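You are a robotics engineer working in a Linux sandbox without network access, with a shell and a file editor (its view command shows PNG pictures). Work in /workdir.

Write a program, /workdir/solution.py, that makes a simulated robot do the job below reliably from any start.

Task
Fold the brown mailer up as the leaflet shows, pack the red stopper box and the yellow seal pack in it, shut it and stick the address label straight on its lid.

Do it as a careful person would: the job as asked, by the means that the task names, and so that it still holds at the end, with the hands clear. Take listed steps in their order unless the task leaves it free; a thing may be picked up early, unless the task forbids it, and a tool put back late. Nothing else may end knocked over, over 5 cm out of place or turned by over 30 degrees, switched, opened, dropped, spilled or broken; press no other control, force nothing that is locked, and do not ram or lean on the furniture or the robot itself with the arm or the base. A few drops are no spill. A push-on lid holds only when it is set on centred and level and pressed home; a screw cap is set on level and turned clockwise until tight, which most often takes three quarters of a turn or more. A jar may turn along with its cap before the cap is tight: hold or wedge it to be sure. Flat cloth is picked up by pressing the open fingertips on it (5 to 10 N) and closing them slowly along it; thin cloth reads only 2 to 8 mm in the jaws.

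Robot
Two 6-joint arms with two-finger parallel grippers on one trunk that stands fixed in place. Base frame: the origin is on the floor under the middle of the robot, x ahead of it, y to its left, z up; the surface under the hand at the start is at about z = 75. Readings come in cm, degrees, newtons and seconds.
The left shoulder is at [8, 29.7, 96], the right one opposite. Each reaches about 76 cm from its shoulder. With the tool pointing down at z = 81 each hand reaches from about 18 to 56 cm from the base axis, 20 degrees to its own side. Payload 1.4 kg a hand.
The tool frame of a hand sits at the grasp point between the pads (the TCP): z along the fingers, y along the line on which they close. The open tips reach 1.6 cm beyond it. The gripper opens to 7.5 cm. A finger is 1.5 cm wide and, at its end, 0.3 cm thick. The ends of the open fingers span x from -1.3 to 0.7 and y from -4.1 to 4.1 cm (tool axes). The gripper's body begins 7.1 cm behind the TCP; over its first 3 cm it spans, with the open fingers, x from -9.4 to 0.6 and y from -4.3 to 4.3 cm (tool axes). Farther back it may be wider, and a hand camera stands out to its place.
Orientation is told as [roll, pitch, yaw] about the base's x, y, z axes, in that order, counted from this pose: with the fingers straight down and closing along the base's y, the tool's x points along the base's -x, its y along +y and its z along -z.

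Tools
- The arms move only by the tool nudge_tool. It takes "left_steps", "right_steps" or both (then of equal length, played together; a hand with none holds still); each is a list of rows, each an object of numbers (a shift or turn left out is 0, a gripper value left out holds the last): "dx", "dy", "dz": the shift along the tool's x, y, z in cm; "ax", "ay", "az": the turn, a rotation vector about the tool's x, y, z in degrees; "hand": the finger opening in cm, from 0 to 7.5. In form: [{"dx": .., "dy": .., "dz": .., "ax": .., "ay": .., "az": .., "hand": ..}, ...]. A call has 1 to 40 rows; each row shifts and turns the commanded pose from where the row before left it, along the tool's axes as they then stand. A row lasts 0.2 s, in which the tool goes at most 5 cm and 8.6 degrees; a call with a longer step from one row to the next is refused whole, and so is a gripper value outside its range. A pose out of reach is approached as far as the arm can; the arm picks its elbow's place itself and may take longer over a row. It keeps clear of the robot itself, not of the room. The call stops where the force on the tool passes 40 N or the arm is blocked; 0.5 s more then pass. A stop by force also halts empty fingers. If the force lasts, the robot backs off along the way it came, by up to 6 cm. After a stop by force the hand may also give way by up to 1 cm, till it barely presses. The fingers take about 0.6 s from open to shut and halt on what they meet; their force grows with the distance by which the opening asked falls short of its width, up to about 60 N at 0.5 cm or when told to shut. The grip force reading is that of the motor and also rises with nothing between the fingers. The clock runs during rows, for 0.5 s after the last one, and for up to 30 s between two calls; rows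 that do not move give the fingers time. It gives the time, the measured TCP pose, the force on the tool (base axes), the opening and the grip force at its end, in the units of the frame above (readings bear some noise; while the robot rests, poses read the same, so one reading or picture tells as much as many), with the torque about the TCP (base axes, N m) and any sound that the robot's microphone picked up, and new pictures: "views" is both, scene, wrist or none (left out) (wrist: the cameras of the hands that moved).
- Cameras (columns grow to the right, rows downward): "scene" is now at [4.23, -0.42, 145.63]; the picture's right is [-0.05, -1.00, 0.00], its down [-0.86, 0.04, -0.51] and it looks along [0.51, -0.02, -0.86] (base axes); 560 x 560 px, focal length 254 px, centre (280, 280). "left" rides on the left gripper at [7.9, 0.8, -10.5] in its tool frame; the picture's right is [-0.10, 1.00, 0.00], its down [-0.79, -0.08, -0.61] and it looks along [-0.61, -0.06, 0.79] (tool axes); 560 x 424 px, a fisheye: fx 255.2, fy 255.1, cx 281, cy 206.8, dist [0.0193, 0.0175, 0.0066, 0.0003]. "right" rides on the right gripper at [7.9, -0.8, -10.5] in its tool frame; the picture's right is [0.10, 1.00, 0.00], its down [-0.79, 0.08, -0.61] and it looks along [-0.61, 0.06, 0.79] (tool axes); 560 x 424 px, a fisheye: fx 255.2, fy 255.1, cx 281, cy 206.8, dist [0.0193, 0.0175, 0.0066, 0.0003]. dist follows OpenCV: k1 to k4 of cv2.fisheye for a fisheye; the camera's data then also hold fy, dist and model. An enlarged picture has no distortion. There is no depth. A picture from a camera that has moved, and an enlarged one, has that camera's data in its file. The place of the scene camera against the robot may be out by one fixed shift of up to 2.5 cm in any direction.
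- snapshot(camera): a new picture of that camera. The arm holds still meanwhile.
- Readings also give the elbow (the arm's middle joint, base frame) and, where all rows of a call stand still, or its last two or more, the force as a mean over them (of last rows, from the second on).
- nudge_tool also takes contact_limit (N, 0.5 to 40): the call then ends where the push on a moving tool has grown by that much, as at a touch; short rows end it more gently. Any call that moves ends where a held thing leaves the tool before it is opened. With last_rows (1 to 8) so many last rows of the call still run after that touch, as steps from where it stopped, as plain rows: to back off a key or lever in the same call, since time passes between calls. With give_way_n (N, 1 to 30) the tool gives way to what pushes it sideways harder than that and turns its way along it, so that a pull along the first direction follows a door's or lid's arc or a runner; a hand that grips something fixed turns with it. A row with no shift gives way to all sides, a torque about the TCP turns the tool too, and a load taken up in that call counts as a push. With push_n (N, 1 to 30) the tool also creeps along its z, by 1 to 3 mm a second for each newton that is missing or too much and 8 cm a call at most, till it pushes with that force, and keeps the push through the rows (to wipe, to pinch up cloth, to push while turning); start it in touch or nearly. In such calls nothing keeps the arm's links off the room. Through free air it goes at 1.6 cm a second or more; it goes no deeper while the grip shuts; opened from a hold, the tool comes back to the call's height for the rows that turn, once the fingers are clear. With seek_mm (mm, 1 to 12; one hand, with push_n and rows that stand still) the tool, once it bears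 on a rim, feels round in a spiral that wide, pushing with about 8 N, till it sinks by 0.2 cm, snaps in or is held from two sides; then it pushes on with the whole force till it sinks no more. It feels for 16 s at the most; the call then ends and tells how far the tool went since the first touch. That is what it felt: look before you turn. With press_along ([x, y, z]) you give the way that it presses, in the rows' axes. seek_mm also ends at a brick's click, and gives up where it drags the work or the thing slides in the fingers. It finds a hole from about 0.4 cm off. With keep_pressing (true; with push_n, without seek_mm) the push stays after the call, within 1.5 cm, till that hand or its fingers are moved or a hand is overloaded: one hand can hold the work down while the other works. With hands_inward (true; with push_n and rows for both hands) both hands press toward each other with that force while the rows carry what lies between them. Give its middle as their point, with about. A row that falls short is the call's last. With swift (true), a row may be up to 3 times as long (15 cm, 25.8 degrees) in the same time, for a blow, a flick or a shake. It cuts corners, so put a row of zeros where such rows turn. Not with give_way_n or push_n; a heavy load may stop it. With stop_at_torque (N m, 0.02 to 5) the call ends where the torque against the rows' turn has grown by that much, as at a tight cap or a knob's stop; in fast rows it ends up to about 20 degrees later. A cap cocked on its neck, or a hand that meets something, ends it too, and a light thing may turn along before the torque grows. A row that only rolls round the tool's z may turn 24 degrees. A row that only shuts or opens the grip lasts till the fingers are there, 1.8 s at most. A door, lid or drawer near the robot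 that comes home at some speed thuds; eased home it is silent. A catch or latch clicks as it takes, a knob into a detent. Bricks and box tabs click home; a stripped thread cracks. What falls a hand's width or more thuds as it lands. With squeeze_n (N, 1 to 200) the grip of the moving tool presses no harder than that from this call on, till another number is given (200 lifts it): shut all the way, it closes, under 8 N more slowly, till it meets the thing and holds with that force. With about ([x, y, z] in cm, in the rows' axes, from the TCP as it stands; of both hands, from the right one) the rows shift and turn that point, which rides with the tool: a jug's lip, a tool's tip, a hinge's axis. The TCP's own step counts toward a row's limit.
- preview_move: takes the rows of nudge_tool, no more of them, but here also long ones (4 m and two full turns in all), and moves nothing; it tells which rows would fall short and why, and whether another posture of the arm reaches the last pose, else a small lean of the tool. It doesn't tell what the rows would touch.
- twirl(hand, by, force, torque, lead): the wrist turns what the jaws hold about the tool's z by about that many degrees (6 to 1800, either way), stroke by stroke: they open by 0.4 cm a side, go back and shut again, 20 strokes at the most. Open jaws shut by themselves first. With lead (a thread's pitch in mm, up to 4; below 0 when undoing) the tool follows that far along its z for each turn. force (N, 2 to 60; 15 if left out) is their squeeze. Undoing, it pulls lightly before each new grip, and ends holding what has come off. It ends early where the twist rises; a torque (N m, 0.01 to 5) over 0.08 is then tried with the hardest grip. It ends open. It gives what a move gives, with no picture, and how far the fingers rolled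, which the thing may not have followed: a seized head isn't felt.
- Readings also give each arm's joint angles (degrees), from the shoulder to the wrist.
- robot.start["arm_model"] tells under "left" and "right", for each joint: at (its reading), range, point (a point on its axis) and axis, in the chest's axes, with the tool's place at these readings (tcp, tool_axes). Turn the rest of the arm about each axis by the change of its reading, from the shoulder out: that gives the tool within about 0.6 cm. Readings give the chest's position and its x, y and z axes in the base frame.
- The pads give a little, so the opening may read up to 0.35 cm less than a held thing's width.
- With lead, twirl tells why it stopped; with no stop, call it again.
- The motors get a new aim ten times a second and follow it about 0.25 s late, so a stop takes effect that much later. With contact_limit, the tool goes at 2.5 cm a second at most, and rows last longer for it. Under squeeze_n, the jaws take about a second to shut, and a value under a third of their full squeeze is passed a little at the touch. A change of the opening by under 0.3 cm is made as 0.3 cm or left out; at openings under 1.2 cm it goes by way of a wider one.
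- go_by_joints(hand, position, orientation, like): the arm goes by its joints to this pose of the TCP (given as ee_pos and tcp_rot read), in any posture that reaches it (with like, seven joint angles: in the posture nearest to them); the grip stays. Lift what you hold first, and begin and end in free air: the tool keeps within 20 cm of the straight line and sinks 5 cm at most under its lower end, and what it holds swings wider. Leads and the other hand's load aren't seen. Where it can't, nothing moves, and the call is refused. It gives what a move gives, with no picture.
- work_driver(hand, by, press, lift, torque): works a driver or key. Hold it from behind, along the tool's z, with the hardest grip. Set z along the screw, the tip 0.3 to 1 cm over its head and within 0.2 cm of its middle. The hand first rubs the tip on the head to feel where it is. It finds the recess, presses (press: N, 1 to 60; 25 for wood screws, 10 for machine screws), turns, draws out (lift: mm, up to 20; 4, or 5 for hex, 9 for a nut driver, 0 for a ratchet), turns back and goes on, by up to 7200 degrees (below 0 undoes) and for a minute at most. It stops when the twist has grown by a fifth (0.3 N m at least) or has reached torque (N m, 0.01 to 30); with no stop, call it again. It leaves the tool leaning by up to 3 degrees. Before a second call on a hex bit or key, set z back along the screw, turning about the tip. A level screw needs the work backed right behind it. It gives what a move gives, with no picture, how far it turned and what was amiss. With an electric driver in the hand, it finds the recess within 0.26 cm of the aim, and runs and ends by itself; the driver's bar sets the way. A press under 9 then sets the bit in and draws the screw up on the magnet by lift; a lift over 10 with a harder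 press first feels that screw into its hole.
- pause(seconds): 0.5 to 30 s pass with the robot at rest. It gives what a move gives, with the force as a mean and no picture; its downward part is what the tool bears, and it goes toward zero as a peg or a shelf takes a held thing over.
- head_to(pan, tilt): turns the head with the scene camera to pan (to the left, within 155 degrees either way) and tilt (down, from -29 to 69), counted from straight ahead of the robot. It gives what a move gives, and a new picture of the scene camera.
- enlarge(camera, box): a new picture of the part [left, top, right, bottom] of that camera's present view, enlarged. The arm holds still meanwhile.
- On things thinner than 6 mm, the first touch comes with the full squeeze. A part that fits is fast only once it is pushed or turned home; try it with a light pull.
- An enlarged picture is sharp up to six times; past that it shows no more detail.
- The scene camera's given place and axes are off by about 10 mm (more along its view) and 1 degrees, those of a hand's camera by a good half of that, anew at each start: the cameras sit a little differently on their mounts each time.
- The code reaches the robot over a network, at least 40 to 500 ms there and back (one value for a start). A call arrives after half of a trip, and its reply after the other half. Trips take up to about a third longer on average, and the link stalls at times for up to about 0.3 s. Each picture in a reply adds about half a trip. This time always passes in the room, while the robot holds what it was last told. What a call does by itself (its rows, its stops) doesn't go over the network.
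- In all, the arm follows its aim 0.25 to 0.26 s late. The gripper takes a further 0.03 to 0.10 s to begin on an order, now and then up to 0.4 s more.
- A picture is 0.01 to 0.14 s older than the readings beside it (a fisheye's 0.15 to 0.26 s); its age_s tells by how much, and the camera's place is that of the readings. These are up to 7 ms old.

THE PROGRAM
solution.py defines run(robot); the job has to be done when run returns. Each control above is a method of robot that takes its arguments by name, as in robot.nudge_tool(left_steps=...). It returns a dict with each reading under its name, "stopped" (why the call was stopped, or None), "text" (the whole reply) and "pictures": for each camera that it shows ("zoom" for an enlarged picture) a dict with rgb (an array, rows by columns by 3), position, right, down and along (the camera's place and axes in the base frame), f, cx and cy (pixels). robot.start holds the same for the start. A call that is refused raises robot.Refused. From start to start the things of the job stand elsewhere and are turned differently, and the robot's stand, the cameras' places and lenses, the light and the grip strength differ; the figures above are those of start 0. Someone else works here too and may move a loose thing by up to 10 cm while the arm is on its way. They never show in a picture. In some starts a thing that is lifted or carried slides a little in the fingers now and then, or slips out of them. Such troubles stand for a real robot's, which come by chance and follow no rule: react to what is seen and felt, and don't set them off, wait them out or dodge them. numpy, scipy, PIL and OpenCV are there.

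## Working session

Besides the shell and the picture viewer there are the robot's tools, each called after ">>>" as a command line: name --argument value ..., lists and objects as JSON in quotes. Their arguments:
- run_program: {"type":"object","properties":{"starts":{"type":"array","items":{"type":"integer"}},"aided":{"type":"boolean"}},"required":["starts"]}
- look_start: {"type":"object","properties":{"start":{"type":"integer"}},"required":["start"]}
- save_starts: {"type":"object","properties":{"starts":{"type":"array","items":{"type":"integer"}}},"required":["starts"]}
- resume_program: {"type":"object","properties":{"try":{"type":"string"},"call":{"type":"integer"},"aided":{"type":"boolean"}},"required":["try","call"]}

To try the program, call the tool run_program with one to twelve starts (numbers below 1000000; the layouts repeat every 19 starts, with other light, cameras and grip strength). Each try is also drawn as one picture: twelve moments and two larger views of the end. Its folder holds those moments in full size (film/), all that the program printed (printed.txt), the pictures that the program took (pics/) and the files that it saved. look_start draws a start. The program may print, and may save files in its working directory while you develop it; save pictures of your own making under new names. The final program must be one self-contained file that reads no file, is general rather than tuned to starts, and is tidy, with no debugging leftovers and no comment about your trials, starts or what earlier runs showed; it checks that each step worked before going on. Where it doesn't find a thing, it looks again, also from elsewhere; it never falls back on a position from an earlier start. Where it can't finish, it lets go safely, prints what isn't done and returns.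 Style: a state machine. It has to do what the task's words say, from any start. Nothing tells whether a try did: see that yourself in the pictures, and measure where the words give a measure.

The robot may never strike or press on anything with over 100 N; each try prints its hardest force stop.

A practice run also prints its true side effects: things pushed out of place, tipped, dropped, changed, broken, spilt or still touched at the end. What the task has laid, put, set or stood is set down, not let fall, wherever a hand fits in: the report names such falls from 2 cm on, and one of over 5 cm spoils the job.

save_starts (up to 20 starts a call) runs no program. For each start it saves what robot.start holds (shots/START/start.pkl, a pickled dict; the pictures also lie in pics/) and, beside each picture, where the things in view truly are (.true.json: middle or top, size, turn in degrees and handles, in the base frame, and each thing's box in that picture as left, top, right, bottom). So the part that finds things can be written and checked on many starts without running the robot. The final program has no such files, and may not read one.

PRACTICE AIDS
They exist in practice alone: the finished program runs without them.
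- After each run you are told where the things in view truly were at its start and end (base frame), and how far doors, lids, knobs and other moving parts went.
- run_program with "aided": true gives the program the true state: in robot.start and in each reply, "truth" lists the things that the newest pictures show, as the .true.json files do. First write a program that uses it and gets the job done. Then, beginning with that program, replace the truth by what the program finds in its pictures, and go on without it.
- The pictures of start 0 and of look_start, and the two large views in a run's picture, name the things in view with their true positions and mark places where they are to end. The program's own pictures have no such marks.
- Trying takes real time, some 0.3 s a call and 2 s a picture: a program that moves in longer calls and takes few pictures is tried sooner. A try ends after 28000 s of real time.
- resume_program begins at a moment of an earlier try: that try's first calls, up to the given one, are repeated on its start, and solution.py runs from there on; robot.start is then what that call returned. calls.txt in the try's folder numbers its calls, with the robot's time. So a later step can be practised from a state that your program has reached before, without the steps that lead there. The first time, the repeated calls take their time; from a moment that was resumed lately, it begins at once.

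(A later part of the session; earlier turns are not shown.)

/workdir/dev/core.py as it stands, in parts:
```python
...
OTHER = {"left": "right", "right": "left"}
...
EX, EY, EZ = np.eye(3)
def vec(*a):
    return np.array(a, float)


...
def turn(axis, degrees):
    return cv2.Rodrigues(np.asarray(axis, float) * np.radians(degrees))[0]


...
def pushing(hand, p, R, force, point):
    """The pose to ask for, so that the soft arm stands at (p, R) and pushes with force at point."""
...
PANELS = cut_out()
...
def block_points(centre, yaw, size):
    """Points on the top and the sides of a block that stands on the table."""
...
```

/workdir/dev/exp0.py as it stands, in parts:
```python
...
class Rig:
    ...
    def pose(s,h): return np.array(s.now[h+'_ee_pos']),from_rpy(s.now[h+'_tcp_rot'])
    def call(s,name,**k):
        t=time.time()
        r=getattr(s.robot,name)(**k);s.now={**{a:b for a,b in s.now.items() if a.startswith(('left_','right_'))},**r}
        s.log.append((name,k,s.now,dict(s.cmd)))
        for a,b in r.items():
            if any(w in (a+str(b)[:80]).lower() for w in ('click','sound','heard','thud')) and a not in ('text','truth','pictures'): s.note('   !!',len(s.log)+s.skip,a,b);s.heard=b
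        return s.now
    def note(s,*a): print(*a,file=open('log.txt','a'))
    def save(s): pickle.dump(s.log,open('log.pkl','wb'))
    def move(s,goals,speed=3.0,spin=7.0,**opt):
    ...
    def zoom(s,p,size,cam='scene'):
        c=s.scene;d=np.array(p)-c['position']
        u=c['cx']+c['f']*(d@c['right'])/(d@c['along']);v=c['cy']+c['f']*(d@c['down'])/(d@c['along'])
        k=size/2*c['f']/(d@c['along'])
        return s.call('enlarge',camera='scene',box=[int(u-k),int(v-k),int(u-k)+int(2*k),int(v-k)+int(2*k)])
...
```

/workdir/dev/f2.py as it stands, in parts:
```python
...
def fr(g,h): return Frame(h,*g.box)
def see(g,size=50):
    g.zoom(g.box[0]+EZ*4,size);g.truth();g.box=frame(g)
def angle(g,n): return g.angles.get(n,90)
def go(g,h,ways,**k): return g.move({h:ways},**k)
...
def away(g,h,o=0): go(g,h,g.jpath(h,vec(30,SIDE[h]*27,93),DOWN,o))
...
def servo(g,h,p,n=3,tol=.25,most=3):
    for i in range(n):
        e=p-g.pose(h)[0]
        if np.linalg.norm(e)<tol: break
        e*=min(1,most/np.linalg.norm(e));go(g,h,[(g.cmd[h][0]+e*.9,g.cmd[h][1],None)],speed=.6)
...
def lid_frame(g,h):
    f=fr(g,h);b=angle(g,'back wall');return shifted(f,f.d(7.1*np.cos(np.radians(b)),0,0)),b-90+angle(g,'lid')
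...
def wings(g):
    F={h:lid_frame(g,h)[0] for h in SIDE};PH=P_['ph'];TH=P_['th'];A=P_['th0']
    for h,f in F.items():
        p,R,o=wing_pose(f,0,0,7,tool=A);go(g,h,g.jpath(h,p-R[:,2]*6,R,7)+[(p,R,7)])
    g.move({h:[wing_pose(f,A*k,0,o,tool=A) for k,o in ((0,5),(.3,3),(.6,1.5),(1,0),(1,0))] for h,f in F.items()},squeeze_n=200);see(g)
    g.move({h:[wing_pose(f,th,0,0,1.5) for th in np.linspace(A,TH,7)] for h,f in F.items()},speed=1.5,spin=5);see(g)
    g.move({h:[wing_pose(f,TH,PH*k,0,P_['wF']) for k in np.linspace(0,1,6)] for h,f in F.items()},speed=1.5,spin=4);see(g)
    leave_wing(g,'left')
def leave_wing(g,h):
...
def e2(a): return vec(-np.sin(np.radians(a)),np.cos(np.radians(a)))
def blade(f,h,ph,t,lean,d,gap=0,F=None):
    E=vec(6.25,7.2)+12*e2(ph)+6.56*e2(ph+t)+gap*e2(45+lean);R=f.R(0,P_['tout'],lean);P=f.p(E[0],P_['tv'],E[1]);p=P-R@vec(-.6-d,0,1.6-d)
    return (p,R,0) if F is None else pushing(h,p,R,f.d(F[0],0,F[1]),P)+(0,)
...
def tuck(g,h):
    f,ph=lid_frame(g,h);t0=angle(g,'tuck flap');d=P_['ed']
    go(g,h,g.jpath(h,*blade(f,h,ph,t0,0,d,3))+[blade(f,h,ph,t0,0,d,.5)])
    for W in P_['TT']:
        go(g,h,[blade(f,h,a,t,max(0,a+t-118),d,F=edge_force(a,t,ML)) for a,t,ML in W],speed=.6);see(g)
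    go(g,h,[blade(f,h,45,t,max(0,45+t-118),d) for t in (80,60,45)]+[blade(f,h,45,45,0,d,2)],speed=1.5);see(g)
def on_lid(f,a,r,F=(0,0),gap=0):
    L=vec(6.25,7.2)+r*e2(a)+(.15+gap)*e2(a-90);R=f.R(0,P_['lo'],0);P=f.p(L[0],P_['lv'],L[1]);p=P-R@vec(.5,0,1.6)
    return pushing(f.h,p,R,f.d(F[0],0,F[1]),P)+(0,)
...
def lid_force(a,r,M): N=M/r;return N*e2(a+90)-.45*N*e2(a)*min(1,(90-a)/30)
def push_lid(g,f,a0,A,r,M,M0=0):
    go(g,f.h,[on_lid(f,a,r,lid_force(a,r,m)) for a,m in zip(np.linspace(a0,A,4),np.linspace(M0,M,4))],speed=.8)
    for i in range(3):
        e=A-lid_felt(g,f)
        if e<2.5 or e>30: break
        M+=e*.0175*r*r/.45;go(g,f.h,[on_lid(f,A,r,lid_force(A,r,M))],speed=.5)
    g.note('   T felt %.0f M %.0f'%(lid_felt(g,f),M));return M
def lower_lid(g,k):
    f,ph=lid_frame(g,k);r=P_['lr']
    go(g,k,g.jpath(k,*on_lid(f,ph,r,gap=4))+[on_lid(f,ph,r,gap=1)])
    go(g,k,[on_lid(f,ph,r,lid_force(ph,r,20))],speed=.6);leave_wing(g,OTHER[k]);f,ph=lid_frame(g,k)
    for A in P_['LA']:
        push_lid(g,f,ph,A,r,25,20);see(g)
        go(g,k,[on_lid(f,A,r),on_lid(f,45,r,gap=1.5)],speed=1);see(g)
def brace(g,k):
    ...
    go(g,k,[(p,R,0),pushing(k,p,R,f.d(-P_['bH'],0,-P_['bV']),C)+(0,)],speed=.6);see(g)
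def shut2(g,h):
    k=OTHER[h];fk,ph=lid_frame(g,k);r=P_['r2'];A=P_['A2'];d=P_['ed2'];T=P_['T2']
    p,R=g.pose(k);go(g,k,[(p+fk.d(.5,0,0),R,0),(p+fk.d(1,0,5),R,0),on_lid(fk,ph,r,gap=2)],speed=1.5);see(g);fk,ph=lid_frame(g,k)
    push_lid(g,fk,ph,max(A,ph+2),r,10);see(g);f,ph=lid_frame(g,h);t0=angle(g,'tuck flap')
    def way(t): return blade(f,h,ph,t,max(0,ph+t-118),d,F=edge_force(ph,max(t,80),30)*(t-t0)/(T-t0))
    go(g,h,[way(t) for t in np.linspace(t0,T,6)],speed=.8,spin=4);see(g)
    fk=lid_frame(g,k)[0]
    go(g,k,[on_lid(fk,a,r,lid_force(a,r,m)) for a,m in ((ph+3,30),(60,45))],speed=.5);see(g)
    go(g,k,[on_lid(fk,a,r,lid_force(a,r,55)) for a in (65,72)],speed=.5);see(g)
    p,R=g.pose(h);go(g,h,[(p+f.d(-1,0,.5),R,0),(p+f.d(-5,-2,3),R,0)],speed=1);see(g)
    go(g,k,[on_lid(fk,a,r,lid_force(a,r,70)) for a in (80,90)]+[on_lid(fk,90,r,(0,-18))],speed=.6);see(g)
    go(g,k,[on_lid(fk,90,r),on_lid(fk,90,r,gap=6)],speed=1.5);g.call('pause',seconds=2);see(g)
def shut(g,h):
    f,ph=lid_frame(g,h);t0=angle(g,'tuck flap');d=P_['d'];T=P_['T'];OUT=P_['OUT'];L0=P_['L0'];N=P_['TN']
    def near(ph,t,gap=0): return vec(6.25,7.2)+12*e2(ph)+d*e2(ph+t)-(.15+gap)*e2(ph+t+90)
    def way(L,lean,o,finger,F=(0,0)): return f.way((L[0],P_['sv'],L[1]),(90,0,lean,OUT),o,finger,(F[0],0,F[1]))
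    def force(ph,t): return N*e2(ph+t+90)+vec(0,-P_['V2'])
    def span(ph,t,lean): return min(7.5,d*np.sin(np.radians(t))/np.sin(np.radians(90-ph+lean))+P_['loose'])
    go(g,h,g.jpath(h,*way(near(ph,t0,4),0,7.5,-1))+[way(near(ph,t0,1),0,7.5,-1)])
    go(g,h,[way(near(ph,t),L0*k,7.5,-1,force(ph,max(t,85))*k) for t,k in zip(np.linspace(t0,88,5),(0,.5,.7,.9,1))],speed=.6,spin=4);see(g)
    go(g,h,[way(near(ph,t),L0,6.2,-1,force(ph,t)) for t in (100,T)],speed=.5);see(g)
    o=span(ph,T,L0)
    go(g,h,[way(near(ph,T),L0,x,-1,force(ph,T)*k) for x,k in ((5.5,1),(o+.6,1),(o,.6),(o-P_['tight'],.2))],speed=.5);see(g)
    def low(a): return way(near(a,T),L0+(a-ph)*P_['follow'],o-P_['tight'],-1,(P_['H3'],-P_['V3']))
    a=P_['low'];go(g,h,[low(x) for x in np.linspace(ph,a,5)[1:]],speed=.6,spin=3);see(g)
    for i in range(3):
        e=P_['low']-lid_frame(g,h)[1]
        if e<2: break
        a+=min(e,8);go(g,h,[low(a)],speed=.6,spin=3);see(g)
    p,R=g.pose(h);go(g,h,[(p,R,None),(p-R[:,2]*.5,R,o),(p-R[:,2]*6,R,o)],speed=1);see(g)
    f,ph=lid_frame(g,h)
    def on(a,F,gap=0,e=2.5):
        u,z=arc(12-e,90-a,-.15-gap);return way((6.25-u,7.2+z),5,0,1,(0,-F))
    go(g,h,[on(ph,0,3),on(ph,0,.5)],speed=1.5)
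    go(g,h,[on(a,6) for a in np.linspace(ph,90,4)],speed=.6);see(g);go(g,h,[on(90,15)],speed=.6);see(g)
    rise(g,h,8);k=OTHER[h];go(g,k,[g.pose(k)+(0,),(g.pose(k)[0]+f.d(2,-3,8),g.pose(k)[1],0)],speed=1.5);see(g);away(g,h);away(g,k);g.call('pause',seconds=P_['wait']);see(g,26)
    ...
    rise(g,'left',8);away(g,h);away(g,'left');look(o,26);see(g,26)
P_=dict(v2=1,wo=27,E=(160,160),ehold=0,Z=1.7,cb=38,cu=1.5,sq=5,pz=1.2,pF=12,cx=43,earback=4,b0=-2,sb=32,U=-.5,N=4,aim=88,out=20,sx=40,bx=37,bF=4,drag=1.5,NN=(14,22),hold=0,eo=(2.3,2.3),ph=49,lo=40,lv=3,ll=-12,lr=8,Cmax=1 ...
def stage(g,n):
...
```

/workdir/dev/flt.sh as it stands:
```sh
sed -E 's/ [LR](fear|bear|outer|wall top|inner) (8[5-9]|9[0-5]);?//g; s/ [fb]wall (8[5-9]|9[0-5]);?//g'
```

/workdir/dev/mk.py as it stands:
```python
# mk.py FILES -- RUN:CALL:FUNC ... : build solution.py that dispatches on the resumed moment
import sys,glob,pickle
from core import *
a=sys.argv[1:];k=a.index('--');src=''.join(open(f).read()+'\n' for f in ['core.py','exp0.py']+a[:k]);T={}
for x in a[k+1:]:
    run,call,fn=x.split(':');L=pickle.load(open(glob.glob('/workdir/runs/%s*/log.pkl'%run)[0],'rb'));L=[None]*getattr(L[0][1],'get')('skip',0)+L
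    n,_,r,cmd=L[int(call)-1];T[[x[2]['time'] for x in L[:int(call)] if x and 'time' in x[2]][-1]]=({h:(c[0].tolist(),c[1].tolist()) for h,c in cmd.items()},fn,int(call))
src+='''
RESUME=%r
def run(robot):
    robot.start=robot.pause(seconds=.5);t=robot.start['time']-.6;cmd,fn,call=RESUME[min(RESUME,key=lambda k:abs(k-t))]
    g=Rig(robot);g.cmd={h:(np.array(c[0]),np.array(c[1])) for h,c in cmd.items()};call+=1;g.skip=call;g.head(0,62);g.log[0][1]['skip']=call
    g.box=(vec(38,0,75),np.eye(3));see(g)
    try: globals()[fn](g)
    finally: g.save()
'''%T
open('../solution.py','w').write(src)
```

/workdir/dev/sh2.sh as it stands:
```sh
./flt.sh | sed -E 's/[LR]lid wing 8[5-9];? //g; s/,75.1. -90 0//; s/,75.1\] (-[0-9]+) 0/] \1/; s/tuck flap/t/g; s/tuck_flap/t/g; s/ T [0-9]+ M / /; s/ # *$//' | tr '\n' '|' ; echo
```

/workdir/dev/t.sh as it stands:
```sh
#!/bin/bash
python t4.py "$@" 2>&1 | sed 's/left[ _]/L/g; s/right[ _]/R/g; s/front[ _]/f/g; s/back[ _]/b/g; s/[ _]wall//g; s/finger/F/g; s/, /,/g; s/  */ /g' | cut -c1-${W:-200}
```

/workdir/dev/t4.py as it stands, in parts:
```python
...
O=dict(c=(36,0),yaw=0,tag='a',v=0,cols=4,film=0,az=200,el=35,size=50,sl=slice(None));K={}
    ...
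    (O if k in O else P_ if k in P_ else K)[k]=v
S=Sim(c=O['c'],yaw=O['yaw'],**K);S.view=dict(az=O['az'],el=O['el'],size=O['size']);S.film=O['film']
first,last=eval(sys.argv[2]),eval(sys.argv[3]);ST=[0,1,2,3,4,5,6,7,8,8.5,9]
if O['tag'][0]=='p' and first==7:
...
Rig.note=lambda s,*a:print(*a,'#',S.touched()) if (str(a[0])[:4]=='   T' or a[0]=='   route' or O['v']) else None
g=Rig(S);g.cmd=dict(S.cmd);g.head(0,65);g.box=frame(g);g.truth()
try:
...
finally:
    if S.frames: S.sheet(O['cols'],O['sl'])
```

View /tmp/a.png

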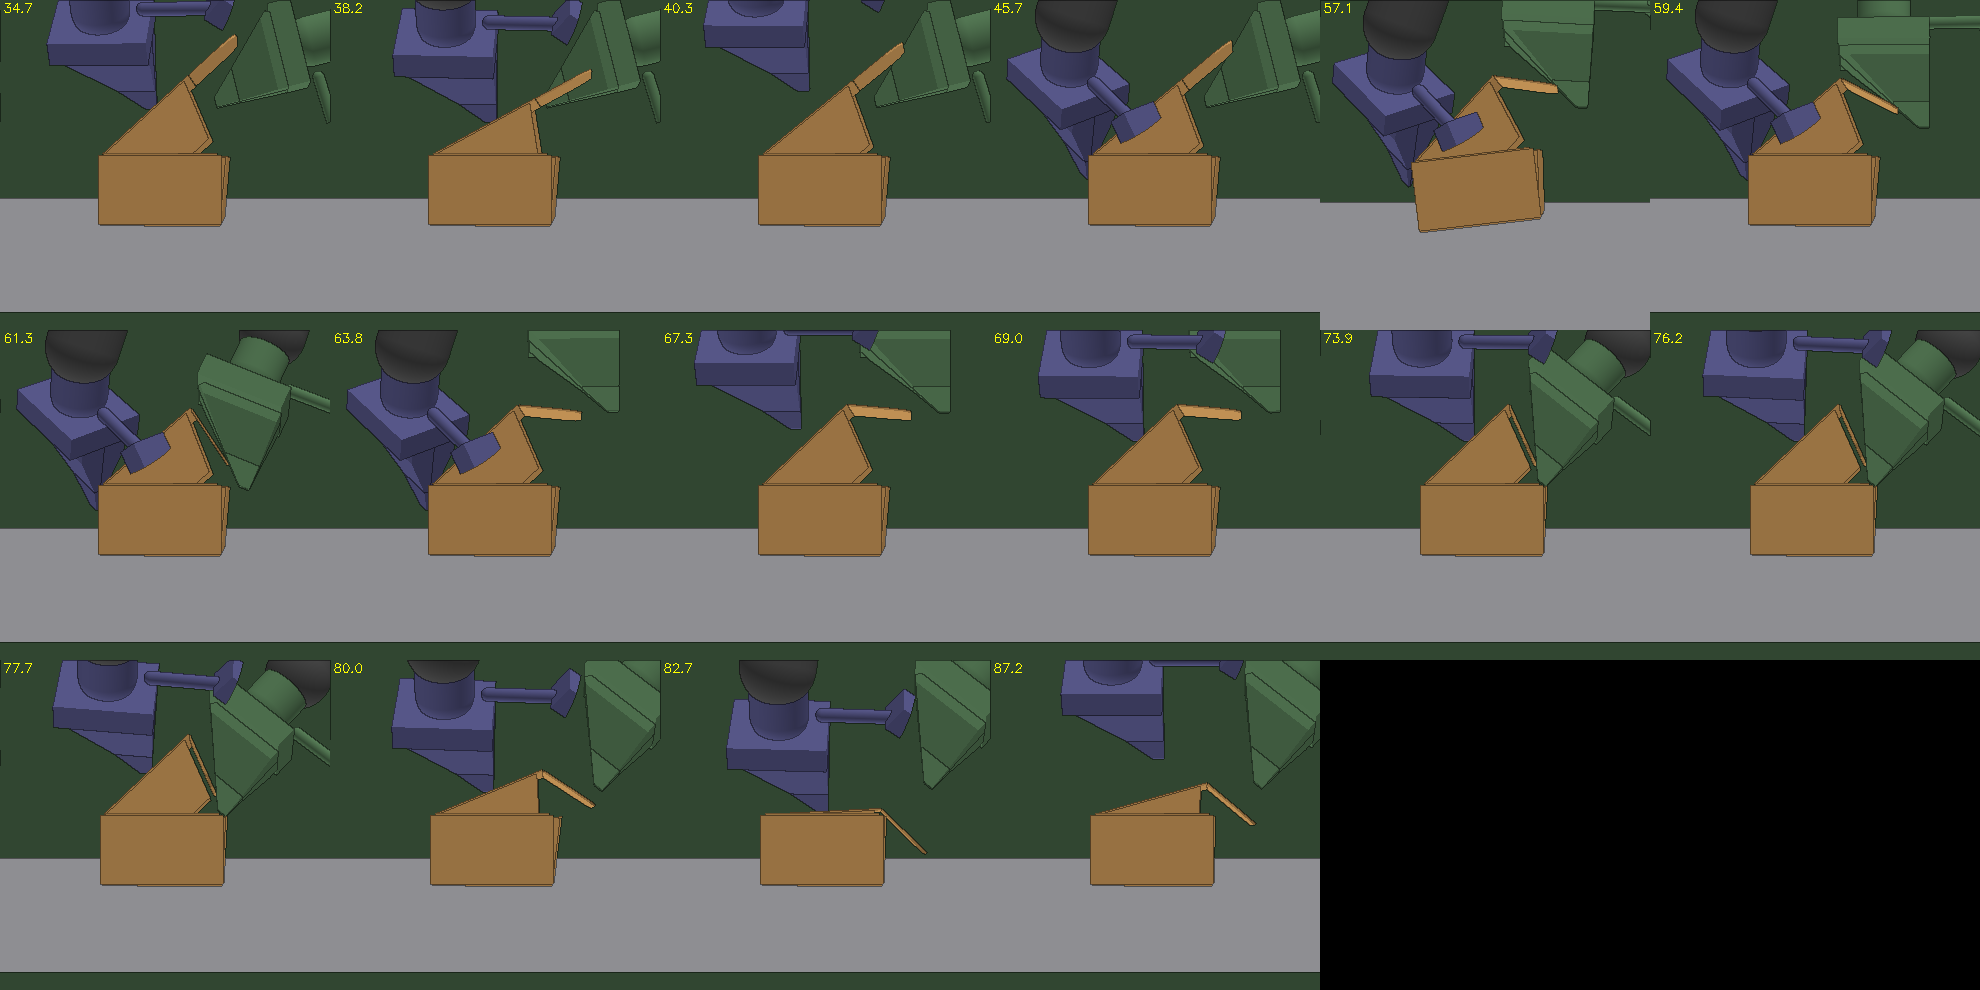

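```bash
cd /workdir/dev; python - <<'E'
s=open('f2.py').read()
a=s.index('def shut2(');b=s.index('def shut(g,h):')
s=s[:a]+'''def on_tuck(f,ph,t,N=0,C=0,gap=0):
    d=P_['d2'];L=vec(6.25,7.2)+12*e2(ph)+d*e2(ph+t)-(.15+gap)*e2(ph+t+90);F=N*e2(ph+t+90)+C*e2(ph+t)
    R=f.R(0,P_['tout'],np.interp(ph+t,(100,180),(0,P_['L2'])));P=f.p(L[0],P_['tv'],L[1]);p=P-R@vec(-.6,0,1.6)
    return pushing(f.h,p,R,f.d(F[0],0,F[1]),P)+(0,)
def shut2(g,h):
    k=OTHER[h];fk,ph=lid_frame(g,k);r=P_['r2'];A=P_['A2'];T=P_['T2'];N=26/P_['d2']
    p,R=g.pose(k);go(g,k,[(p+fk.d(.5,0,0),R,0),(p+fk.d(1,0,5),R,0),on_lid(fk,ph,r,gap=2)],speed=1.5);see(g);fk,ph=lid_frame(g,k)
    push_lid(g,fk,ph,max(A,ph),r,P_['M2']);see(g);f,ph=lid_frame(g,h);t0=angle(g,'tuck flap')
    go(g,h,[on_tuck(f,ph,t0,gap=3),on_tuck(f,ph,t0,gap=.5)],speed=1.5)
    go(g,h,[on_tuck(f,ph,t,N*x,x) for t,x in zip(np.linspace(t0,T,6),np.linspace(0,1,6))],speed=.8,spin=4);see(g)
    for i in range(2):
        p,R=g.pose(h);f=lid_frame(g,h)[0];e=(f.M.T@(on_tuck(f,ph,T)[0]-p))[[0,2]]@e2(ph+T+90);g.note('   T short %.1f N %.1f'%(e,N))
        if abs(e)<.3: break
        N+=e/.7;go(g,h,[on_tuck(f,ph,T,N,1)],speed=.5);see(g)
    fk=lid_frame(g,k)[0]
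    for AA in ((ph+3,57),(63,P_['A3'])):
        g.move({k:[on_lid(fk,a,r,lid_force(a,r,P_['M3'])) for a in AA],h:[on_tuck(f,a,T,N,1.5) for a in AA]},speed=.5,spin=3);see(g)
    p,R=g.pose(h);go(g,h,[(p+f.d(-1,0,.5),R,0),(p+f.d(-5,-2,3),R,0)],speed=1);see(g)
    go(g,k,[on_lid(fk,a,r,lid_force(a,r,70)) for a in (80,90)]+[on_lid(fk,90,r,(0,-18))],speed=.6);see(g)
    go(g,k,[on_lid(fk,90,r),on_lid(fk,90,r,gap=6)],speed=1.5);g.call('pause',seconds=2);see(g)
'''+s[b:]
s=s.replace("r2=7,","d2=4,L2=55,M3=55,A3=67,r2=6.5,").replace("M2=28","M2=30").replace("T2=113","T2=116")
open('f2.py','w').write(s)
E
time W=300 ./t.sh f2.py 9 9 tag=p c='(43,7)' yaw=0 load=.1 muc=.5 az=90 el=0 size=36 cols=6 | bash sh2.sh | cut -c1-3000
```

```text
 [44.1,7.3] -93; lid 46; t 49;|== stage 9 t 64| [44.1,7.3] -93; lid 45; t 49; # bwall|LFb 5| T felt 47 M 30 # LFa|lid 5| [44.1,7.3] -93; lid 45; t 49;| [44.9,7.2] -88; lid 51; t 104; # LFa|lid 6,RFa|t 8| T short 1.0 N 6.5| [46.0,7.2] -81; lid 52; t 103; # LFa|lid 6,RFa|t 4| T short 1.0 N 7.9| [47.4,7.5] -71; lid 53; t 99; # LFa|lid 7,RFa|t 4| [47.4,7.5] -71; lid 58; t 100; # LFa|lid 9,RFa|t 5| [48.0,7.5] -68; fwall 83; lid 65; t 100; # LFa|lid 10,RFa|t 6| [48.0,7.5] -68; fwall 83; lid 66; t 99; # LFa|lid 9,RFa|t 5| [48.0,7.5] -68; fwall 83; lid 91; t 89; # LFa|lid 17| [48.0,7.5] -68; fwall 83; lid 91; t 89; # LFa|lid 17|
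real	0m18.360s
user	0m18.301s
sys	0m0.160s
```

```bash
cd /workdir/dev; python - <<'E'
s=open('f2.py').read()
a=s.index('def shut2(');b=s.index('def shut(g,h):')
s=s[:a]+'''def shut2(g,h):
    k=OTHER[h];fk,ph=lid_frame(g,k);r=P_['r2'];T=P_['T2'];N=26/P_['d2'];V=P_['V4']
    p,R=g.pose(k);go(g,k,[(p+fk.d(.5,0,0),R,0),(p+fk.d(1,0,5),R,0),on_lid(fk,ph,r,gap=2)],speed=1.5);see(g);fk,ph=lid_frame(g,k)
    servo(g,k,on_lid(fk,ph,r,gap=2)[0],1)
    go(g,k,[on_lid(fk,ph,r),on_lid(fk,ph,r,(-2.5,-V))],speed=.5);see(g);f,ph=lid_frame(g,h);t0=angle(g,'tuck flap')
    go(g,h,[on_tuck(f,ph,t0,gap=3),on_tuck(f,ph,t0,gap=.5)],speed=1.5);X=np.linspace(0,1,6)
    g.move({h:[on_tuck(f,ph,t0+(T-t0)*x,N*x,P_['C2']*x) for x in X],k:[on_lid(fk,ph,r,(-2.5-P_['H4']*x*x,-V)) for x in X]},speed=.8,spin=4);see(g)
    for i in range(2):
        p,R=g.pose(h);f=lid_frame(g,h)[0];e=(f.M.T@(on_tuck(f,ph,T)[0]-p))[[0,2]]@e2(ph+T+90);g.note('   T short %.1f N %.1f'%(e,N))
        if abs(e)<.3: break
        N+=e/.7;go(g,h,[on_tuck(f,ph,T,N,P_['C2'])],speed=.5);see(g)
    for AA in ((ph+3,57),(63,P_['A3'])):
        g.move({k:[on_lid(fk,a,r,(-2.5-P_['H4'],-P_['V5'])) for a in AA],h:[on_tuck(f,a,T,N,P_['C3']) for a in AA]},speed=.5,spin=3);see(g)
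    p,R=g.pose(h);g.move({h:[(p+f.d(-1,0,.5),R,0),(p+f.d(-5,-2,3),R,0)],k:[on_lid(fk,70,r,(-2,-P_['V5']))]},speed=1);see(g)
    go(g,k,[on_lid(fk,90,r,(0,-25))],speed=.6);see(g)
    go(g,k,[on_lid(fk,90,r),on_lid(fk,90,r,gap=6)],speed=1.5);g.call('pause',seconds=2);see(g)
'''+s[b:]
s=s.replace("r2=6.5,","r2=3.3,V4=7,H4=2.5,C2=0,C3=1.5,V5=12,").replace("lv=3,","lv=2,")
open('f2.py','w').write(s)
E
time W=300 ./t.sh f2.py 9 9 tag=p c='(43,7)' yaw=0 load=.1 muc=.5 az=90 el=0 size=36 cols=6 | bash sh2.sh | cut -c1-3000
```

```text
 [44.1,7.3] -93; lid 46; t 49;|== stage 9 t 64| [44.1,7.3] -93; lid 45; t 49; # bwall|LFb 5| [44.1,7.3] -93; lid 45; t 49; # LFa|lid 7| [44.1,7.3] -93; lid 49; t 113; # LFa|lid 8,RFa|t 8| T short 0.4 N 6.5| [44.1,7.3] -93; lid 49; t 114; # LFa|lid 8,RFa|t 7| T short 0.3 N 7.1| [44.1,7.3] -93; lid 49; t 115; # LFa|lid 8,RFa|t 6| [44.1,7.3] -93; lid 56; t 120; # LFa|lid 13,RFa|t 6| [44.1,7.3] -93; lid 65; t 123; # LFa|lid 13,RFa|t 5| [44.1,7.3] -93; fwall 83; lid 66; t 100; # LFa|lid 13,RFa|t 5| [44.1,7.3] -93; fwall 83; lid 90; t 89; # LFa|lid 26| [44.1,7.3] -93; fwall 84; lid 90; t 89; # LFa|lid 25|
real	0m10.996s
user	0m10.995s
sys	0m0.145s
```

```bash
cd /workdir/dev; python - <<'E'
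s=open('f2.py').read()
s=s.replace("def see(g,size=50):\n    g.zoom(","def see(g,size=50,**expect):\n    g.angles.update({n.replace('_',' '):a for n,a in expect.items()});g.zoom(")
s=s.replace("speed=1.5,spin=4);see(g)\n    leave_wing","speed=1.5,spin=4);see(g,lid=47,tuck_flap=-8)\n    leave_wing")
s=s.replace("on_lid(f,45,r,gap=1.5)],speed=1);see(g)","on_lid(f,45,r,gap=1.5)],speed=1);see(g,lid=45,tuck_flap=0)")
s=s.replace("[blade(f,h,45,45,0,d,2)],speed=1.5);see(g)","[blade(f,h,45,45,0,d,2)],speed=1.5);see(g,lid=44,tuck_flap=48)")
s=s.replace("LA=(60,)","LA=(64,)")
open('f2.py','w').write(s)
s=open('t4.py').read()
s=s.replace("g=Rig(S);","""if O['noise']:
    rng=np.random.default_rng(K.get('seed',0)+100);fr0=frame;bias=rng.normal(0,.25*O['noise'],2);tr0=Rig.truth
    def frame(g):
        o,M=fr0(g);return o+vec(*(bias+rng.normal(0,.12*O['noise'],2)),0),turn(EZ,rng.normal(0,O['noise']))@M
    def truth(s):
        tr0(s)
        for n in ('lid','tuck flap'): s.angles[n]+=rng.normal(0,2*O['noise'])
    Rig.truth=truth
g=Rig(S);""").replace("O=dict(","O=dict(noise=0,").replace("if S.frames: S.sheet","if S.frames and O['cols']: S.sheet").replace("S.film=O['film']","S.film=O['film']\nif not O['cols']: S.shot=lambda *a,**k:None")
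open('t4.py','w').write(s)
E
cat > mc.sh <<'E'
#!/bin/bash
# mc.sh first last n args : replica trials with errors
f=$1;l=$2;n=$3;shift 3
one(){ i=$1;shift; a=$(python -c "
import numpy as np;r=np.random.default_rng($i);print('c=(%.1f,%.1f) yaw=%.0f muc=%.2f mu=%.2f mut=%.2f kk=%.3f'%(r.uniform(42.5,45),r.uniform(3,9),r.uniform(-6,4),r.uniform(.4,.6),r.uniform(.55,.9),r.uniform(.6,.9),r.uniform(.057,.075)))")
(echo $a; W=300 ./t.sh f2.py $f $l tag=pm$i load=.1 err=1 noise=1 seed=$i cols=0 $a "$@" | bash sh2.sh) > /tmp/mc$i.txt; }
for i in $(seq 1 2 $n); do one $i "$@" & one $((i+1)) "$@"; wait; done
for i in $(seq 1 $n); do echo $i $(tail -1 /tmp/mc$i.txt | awk -F'|' '{print $(NF-1)}' | cut -d'#' -f1) $(grep -o '![A-Z]*' /tmp/mc$i.txt | sort -u); done
E
chmod +x mc.sh; nohup ./mc.sh 7 9 16 > /tmp/mc.out 2>&1 &
grep -a -B3 -A2 'stage 7' ../runs/028_start28/log.txt | cut -c1-100; grep -a -B2 -A2 'stage 7' ../runs/028_start47/log.txt | cut -c1-100
cat > x3.py <<'E'
def lidtest(g):
    g.items={};g.fixed=[block_points(vec(45.2,-39.5,0),0,(12,12,7.5))];g.angles.update({n:90 for n in PANELS if 'wall' in n or 'ear' in n});see(g)
    for n in (7,8,8.5,9):
        g.note('== stage',n);stage(g,n);g.save()
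    away(g,'right');away(g,'left');g.call('pause',seconds=20);see(g,30)
E
```

```text
   item [44.3, 12.3, 76.7] -178.0 0
   T 201 M [43.7, 8.8, 75.1] -88.0 0; left wall top 88; left lid wing -1; left front ear 90; left ou
202 left t 349.4 at [29.88 27.07 93.14] err [-0.12  0.07  0.14] [ 0.2 -0.  -0.3] F [1.2, 0.3, 0.2] o
== stage 7
203 left t 353.1 at [49.24 22.52 91.89] err [0.24 0.2  0.46] [-0.2 -0.3 -0.2] F [-0.6, -0.1, 0.9] o 
204 right t 356.6 at [50.1  -4.23 91.75] err [0.17 0.08 0.32] [ 0.3 -0.  -0.1] F [-4.2, -2.1, -1.4] 
135 right t 253.3 at [ 41.05 -11.36  88.72] err [0.08 0.17 0.  ] [-0.2 -0.  -0.2] F [2.0, 1.9, 0.6] 
   T 136 M [44.2, 8.3, 75.1] -87.0 0; left wall top 82; right wall top 86; left lid wing 1; right li
== stage 7
137 left t 257.5 at [49.35 21.83 91.78] err [ 0.03 -0.08  0.35] [ 0.1 -0.3 -0.2] F [1.4, 0.5, 0.5] o
138 right t 261.2 at [50.74 -4.83 91.68] err [ 0.03 -0.13  0.25] [ 0.3 -0.5  0. ] F [4.2, 1.5, 1.4] 
```

```bash
cd /workdir/dev; python mk.py f2.py x3.py -- 028_start28:202:lidtest 028_start47:136:lidtest && python -c "
import ast;ast.parse(open('../solution.py').read());print('ok')"; sleep 420; cat /tmp/mc.out
```

```text
ok
1 lid 25
2 lid 25 !GUARD
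3 lid 25 !GUARD
4 t 0
5 lid 24
6 lid 26
7 lid 25
8 lid 26
9 lid 25
10 lid 25
11 lid 25 !GUARD
12 t 0 !GUARD
13 lid 25
14 lid 25
15 lid 25
16 t 0 !GUARD
```

```bash
cd /workdir/dev; cut -c1-900 /tmp/mc1.txt; cut -c1-900 /tmp/mc4.txt
```

```text
c=(43.8,8.7) yaw=-5 muc=0.59 mu=0.66 mut=0.73 kk=0.072
 [43.8,8.7] -95;|== stage 7 t 1| [43.7,8.6] -93; Llid wing 17; Rlid wing 21 # LFa|Llid_wing 38,RFa|Rlid_wing 76| [43.7,8.0,75.2] -92 1; lid 2; t -9; Rlid wing 97 # LFa|Llid_wing 37,RFa|Rlid_wing 32,LFb|t 3| [43.8,8.1] -95; lid 49; t -10; Llid wing 92; Rlid wing 93 # LFb|t 3,LFa|Llid_wing 31,RFa|Rlid_wing 40| [46.0,8.7,76.5] -100 7; lid 46; # LFb|t 3,LFa|Llid_wing 18,RFa|Rlid_wing 31|== stage 8 t 23| route 3 0 0.4| [45.4,9.1] -97; lid 44; # RFb|t 1,RFa|Rlid_wing 37,LFa|lid 8| T felt 66 M 78 # LFa|lid 8| [45.4,9.1] -97; lid 63;| [45.4,9.1] -97; lid 57; # LFa|lid 8| [45.4,9.1] -97; lid 56; # bwall|LFb 5|== stage 8.5 t 47| route 4 0 0.2| [45.5,9.1,75.9] -97 7; lid 53; t 21; # bwall|LFb 6,RFb|t 15,LFb|lid 6| [45.6,9.0] -96; lid 54; t 49; # bwall|LFb 6,RFb|t 12| [46.4,8.6; lid 53; t 79; # bwall|LFb 6,RFb|t 6,RFa|t 4| [46.3,8.6; lid 51; t 38; # bwall|LFb 6,RFa|t 4,RFb|t 4|== stage 9 t 64| [46.2
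c=(44.9,6.1) yaw=4 muc=0.42 mu=0.76 mut=0.71 kk=0.071
 [44.9,6.1] -86;|== stage 7 t 1| [45.2,5.8,75.2] -84 0; lid 2; Llid wing 15; Rlid wing 18 # LFa|Llid_wing 36,RFa|Rlid_wing 43| [45.4,5.9,75.2] -86 0; lid 1; t -5; Llid wing 94; Rlid wing 92 # LFa|Llid_wing 44,RFa|Rlid_wing 50,RFb|t 2| [45.5,5.9] -86; lid 48; t -5; Llid wing 94; Rlid wing 93 # RFb|t 2,LFa|Llid_wing 51,RFa|Rlid_wing 33,LFb|t 2| [46.1,6.6,75.5] -89 2; lid 48; t -3; # RFb|t 2,LFa|Llid_wing 31,RFa|Rlid_wing 33,LFb|t 2|== stage 8 t 22| route 4 0 0.2| [45.7,6.7] -88; lid 47; # RFb|t 2,RFa|Rlid_wing 30,LFa|lid 7| T felt 65 M 70 # LFa|lid 7| [45.7,6.7] -88; lid 64;| [45.6,6.7] -88; lid 50; # LFa|lid 7| [45.6,6.7] -88; lid 49; # bwall|LFb 5|== stage 8.5 t 47| route 4 0 0.2| [45.7,6.7,75.3] -88 2; lid 57; t 12; # bwall|LFb 6,RFa|t 15,LFb|lid 5| [45.7,6.7] -88; lid 69; t 12; # bwall|LFb 5,RFa|t 13| [47.8,6.6] -78; lid 83; t 12; # bwall|LFb 8,RFa|t 11| [47.2,6.5] -78; lid 65; # bwall
```

```bash
cd /workdir/dev; cat > mcs.py <<'E'
import re,sys,glob
for i in range(1,int(sys.argv[1])+1):
    a,t=open('/tmp/mc%d.txt'%i).read().split('\n')[:2];o=[]
    for st in t.split('== stage')[2:]:
        S=re.findall(r'; lid (\d+);(?: t (-?\d+);)?',st);o.append(' '.join(l+('/'+k if k else '') for l,k in S))
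    print(i,re.sub(r'c=\S+ yaw=\S+ |m|=0','',a),'|',' | '.join(o),*set(re.findall(r'![A-Z]+[^ ]* ?\S*',t)))
E
sed -i '$d' mc.sh; echo 'python mcs.py $n' >> mc.sh; python mcs.py 16
```

```text
1 uc.59 u.66 ut.73 kk.072 | 44 63 57 56 | 53/21 54/49 53/79 51/38 | 51/38 51/38 55/102 55/105 55/105 55/112 61/119 62/100 63/99 62/99
2 uc.42 u.76 ut.82 kk.060 | 41 62 48 47 | 46/67 46/76 46/105 44/53 | 43/53 43/53 48/118 48/120 48/119 62/119 72/115 71/99 90/89 90/89 !GUARD right|cam-deck
3 uc.52 u.58 ut.73 kk.066 | 46 60 53 52 | 51/41 51/59 51/91 50/45 | 50/45 50/45 53/114 53/118 62/122 63/100 63/100 62/99 !GUARD right|cam-deck
4 uc.42 u.76 ut.71 kk.071 | 47 64 50 49 | 57/12 69/12 83/12 65 | 65 64 81 81 80 87 88/-1 88 88/-1 77/1
5 uc.46 u.57 ut.72 kk.064 | 45 64 50 50 | 55/26 56/52 56/88 50/43 | 50/43 50/43 57/110 57/110 59/108 68/111 68/100 90/89 90/89
6 uc.47 u.90 ut.79 kk.069 | 42 58 46 46 | 45/59 45/72 45/99 43/50 | 42/50 42/50 46/114 54/116 63/119 64/100 84/93 84/94
7 uc.45 u.66 ut.86 kk.057 | 47 63 49 49 | 43/70 43/80 43/105 43/53 | 42/53 42/53 47/118 47/117 61/116 70/115 69/99 90/89 90/89
8 uc.56 u.85 ut.72 kk.065 | 44 65 56 55 | 54/56 54/61 53/95 51/48 | 51/48 51/48 55/120 55/125 57/125 69/120 69/99 69/99 69/100
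9 uc.56 u.80 ut.87 kk.072 | 46 63 54 53 | 51/43 51/59 51/94 46/46 | 46/46 46/46 51/110 51/110 51/114 54/121 63/126 63/100 64/100 63/100
10 uc.43 u.73 ut.64 kk.069 | 46 59 44 44 | 53/31 53/58 52/90 45/45 | 44/45 44/45 51/111 51/114 50/114 58/117 68/118 69/100 90/90 90/89
11 uc.41 u.60 ut.88 kk.058 | 44 64 48 48 | 45/62 45/75 44/100 43/50 | 43/50 43/50 49/115 49/115 49/120 59/123 68/120 69/100 90/89 90/89 !GUARD right|cam-deck
12 uc.44 u.67 ut.67 kk.069 | 45 64 50 49 | 55/12 67/12 80/13 64 | 64 63 84 84 84 88 88/-1 88 89/-1 78/1 !GUARD left|link-upper
13 uc.45 u.58 ut.88 kk.068 | 46 62 49 48 | 51/48 51/61 50/96 46/48 | 45/48 45/48 50/119 55/121 64/124 64/100 65/100 64/100
14 uc.57 u.77 ut.76 kk.071 | 44 65 57 56 | 54/40 54/54 54/84 53/41 | 52/41 52/41 58/109 57/113 57/115 58/129 59/99 59/99 59/99
15 uc.41 u.75 ut.64 kk.070 | 44 62 47 46 | 57/20 58/50 55/88 47/43 | 46/43 46/43 53/111 52/111 52/114 58/119 67/120 68/100 90/89 90/89
16 uc.47 u.77 ut.61 kk.073 | 45 63 50 49 | 59/13 71/11 84/13 68 | 68 68 84 84 85 88 88/-1 88 88/-1 78/1 !GUARD right|cam-deck
```

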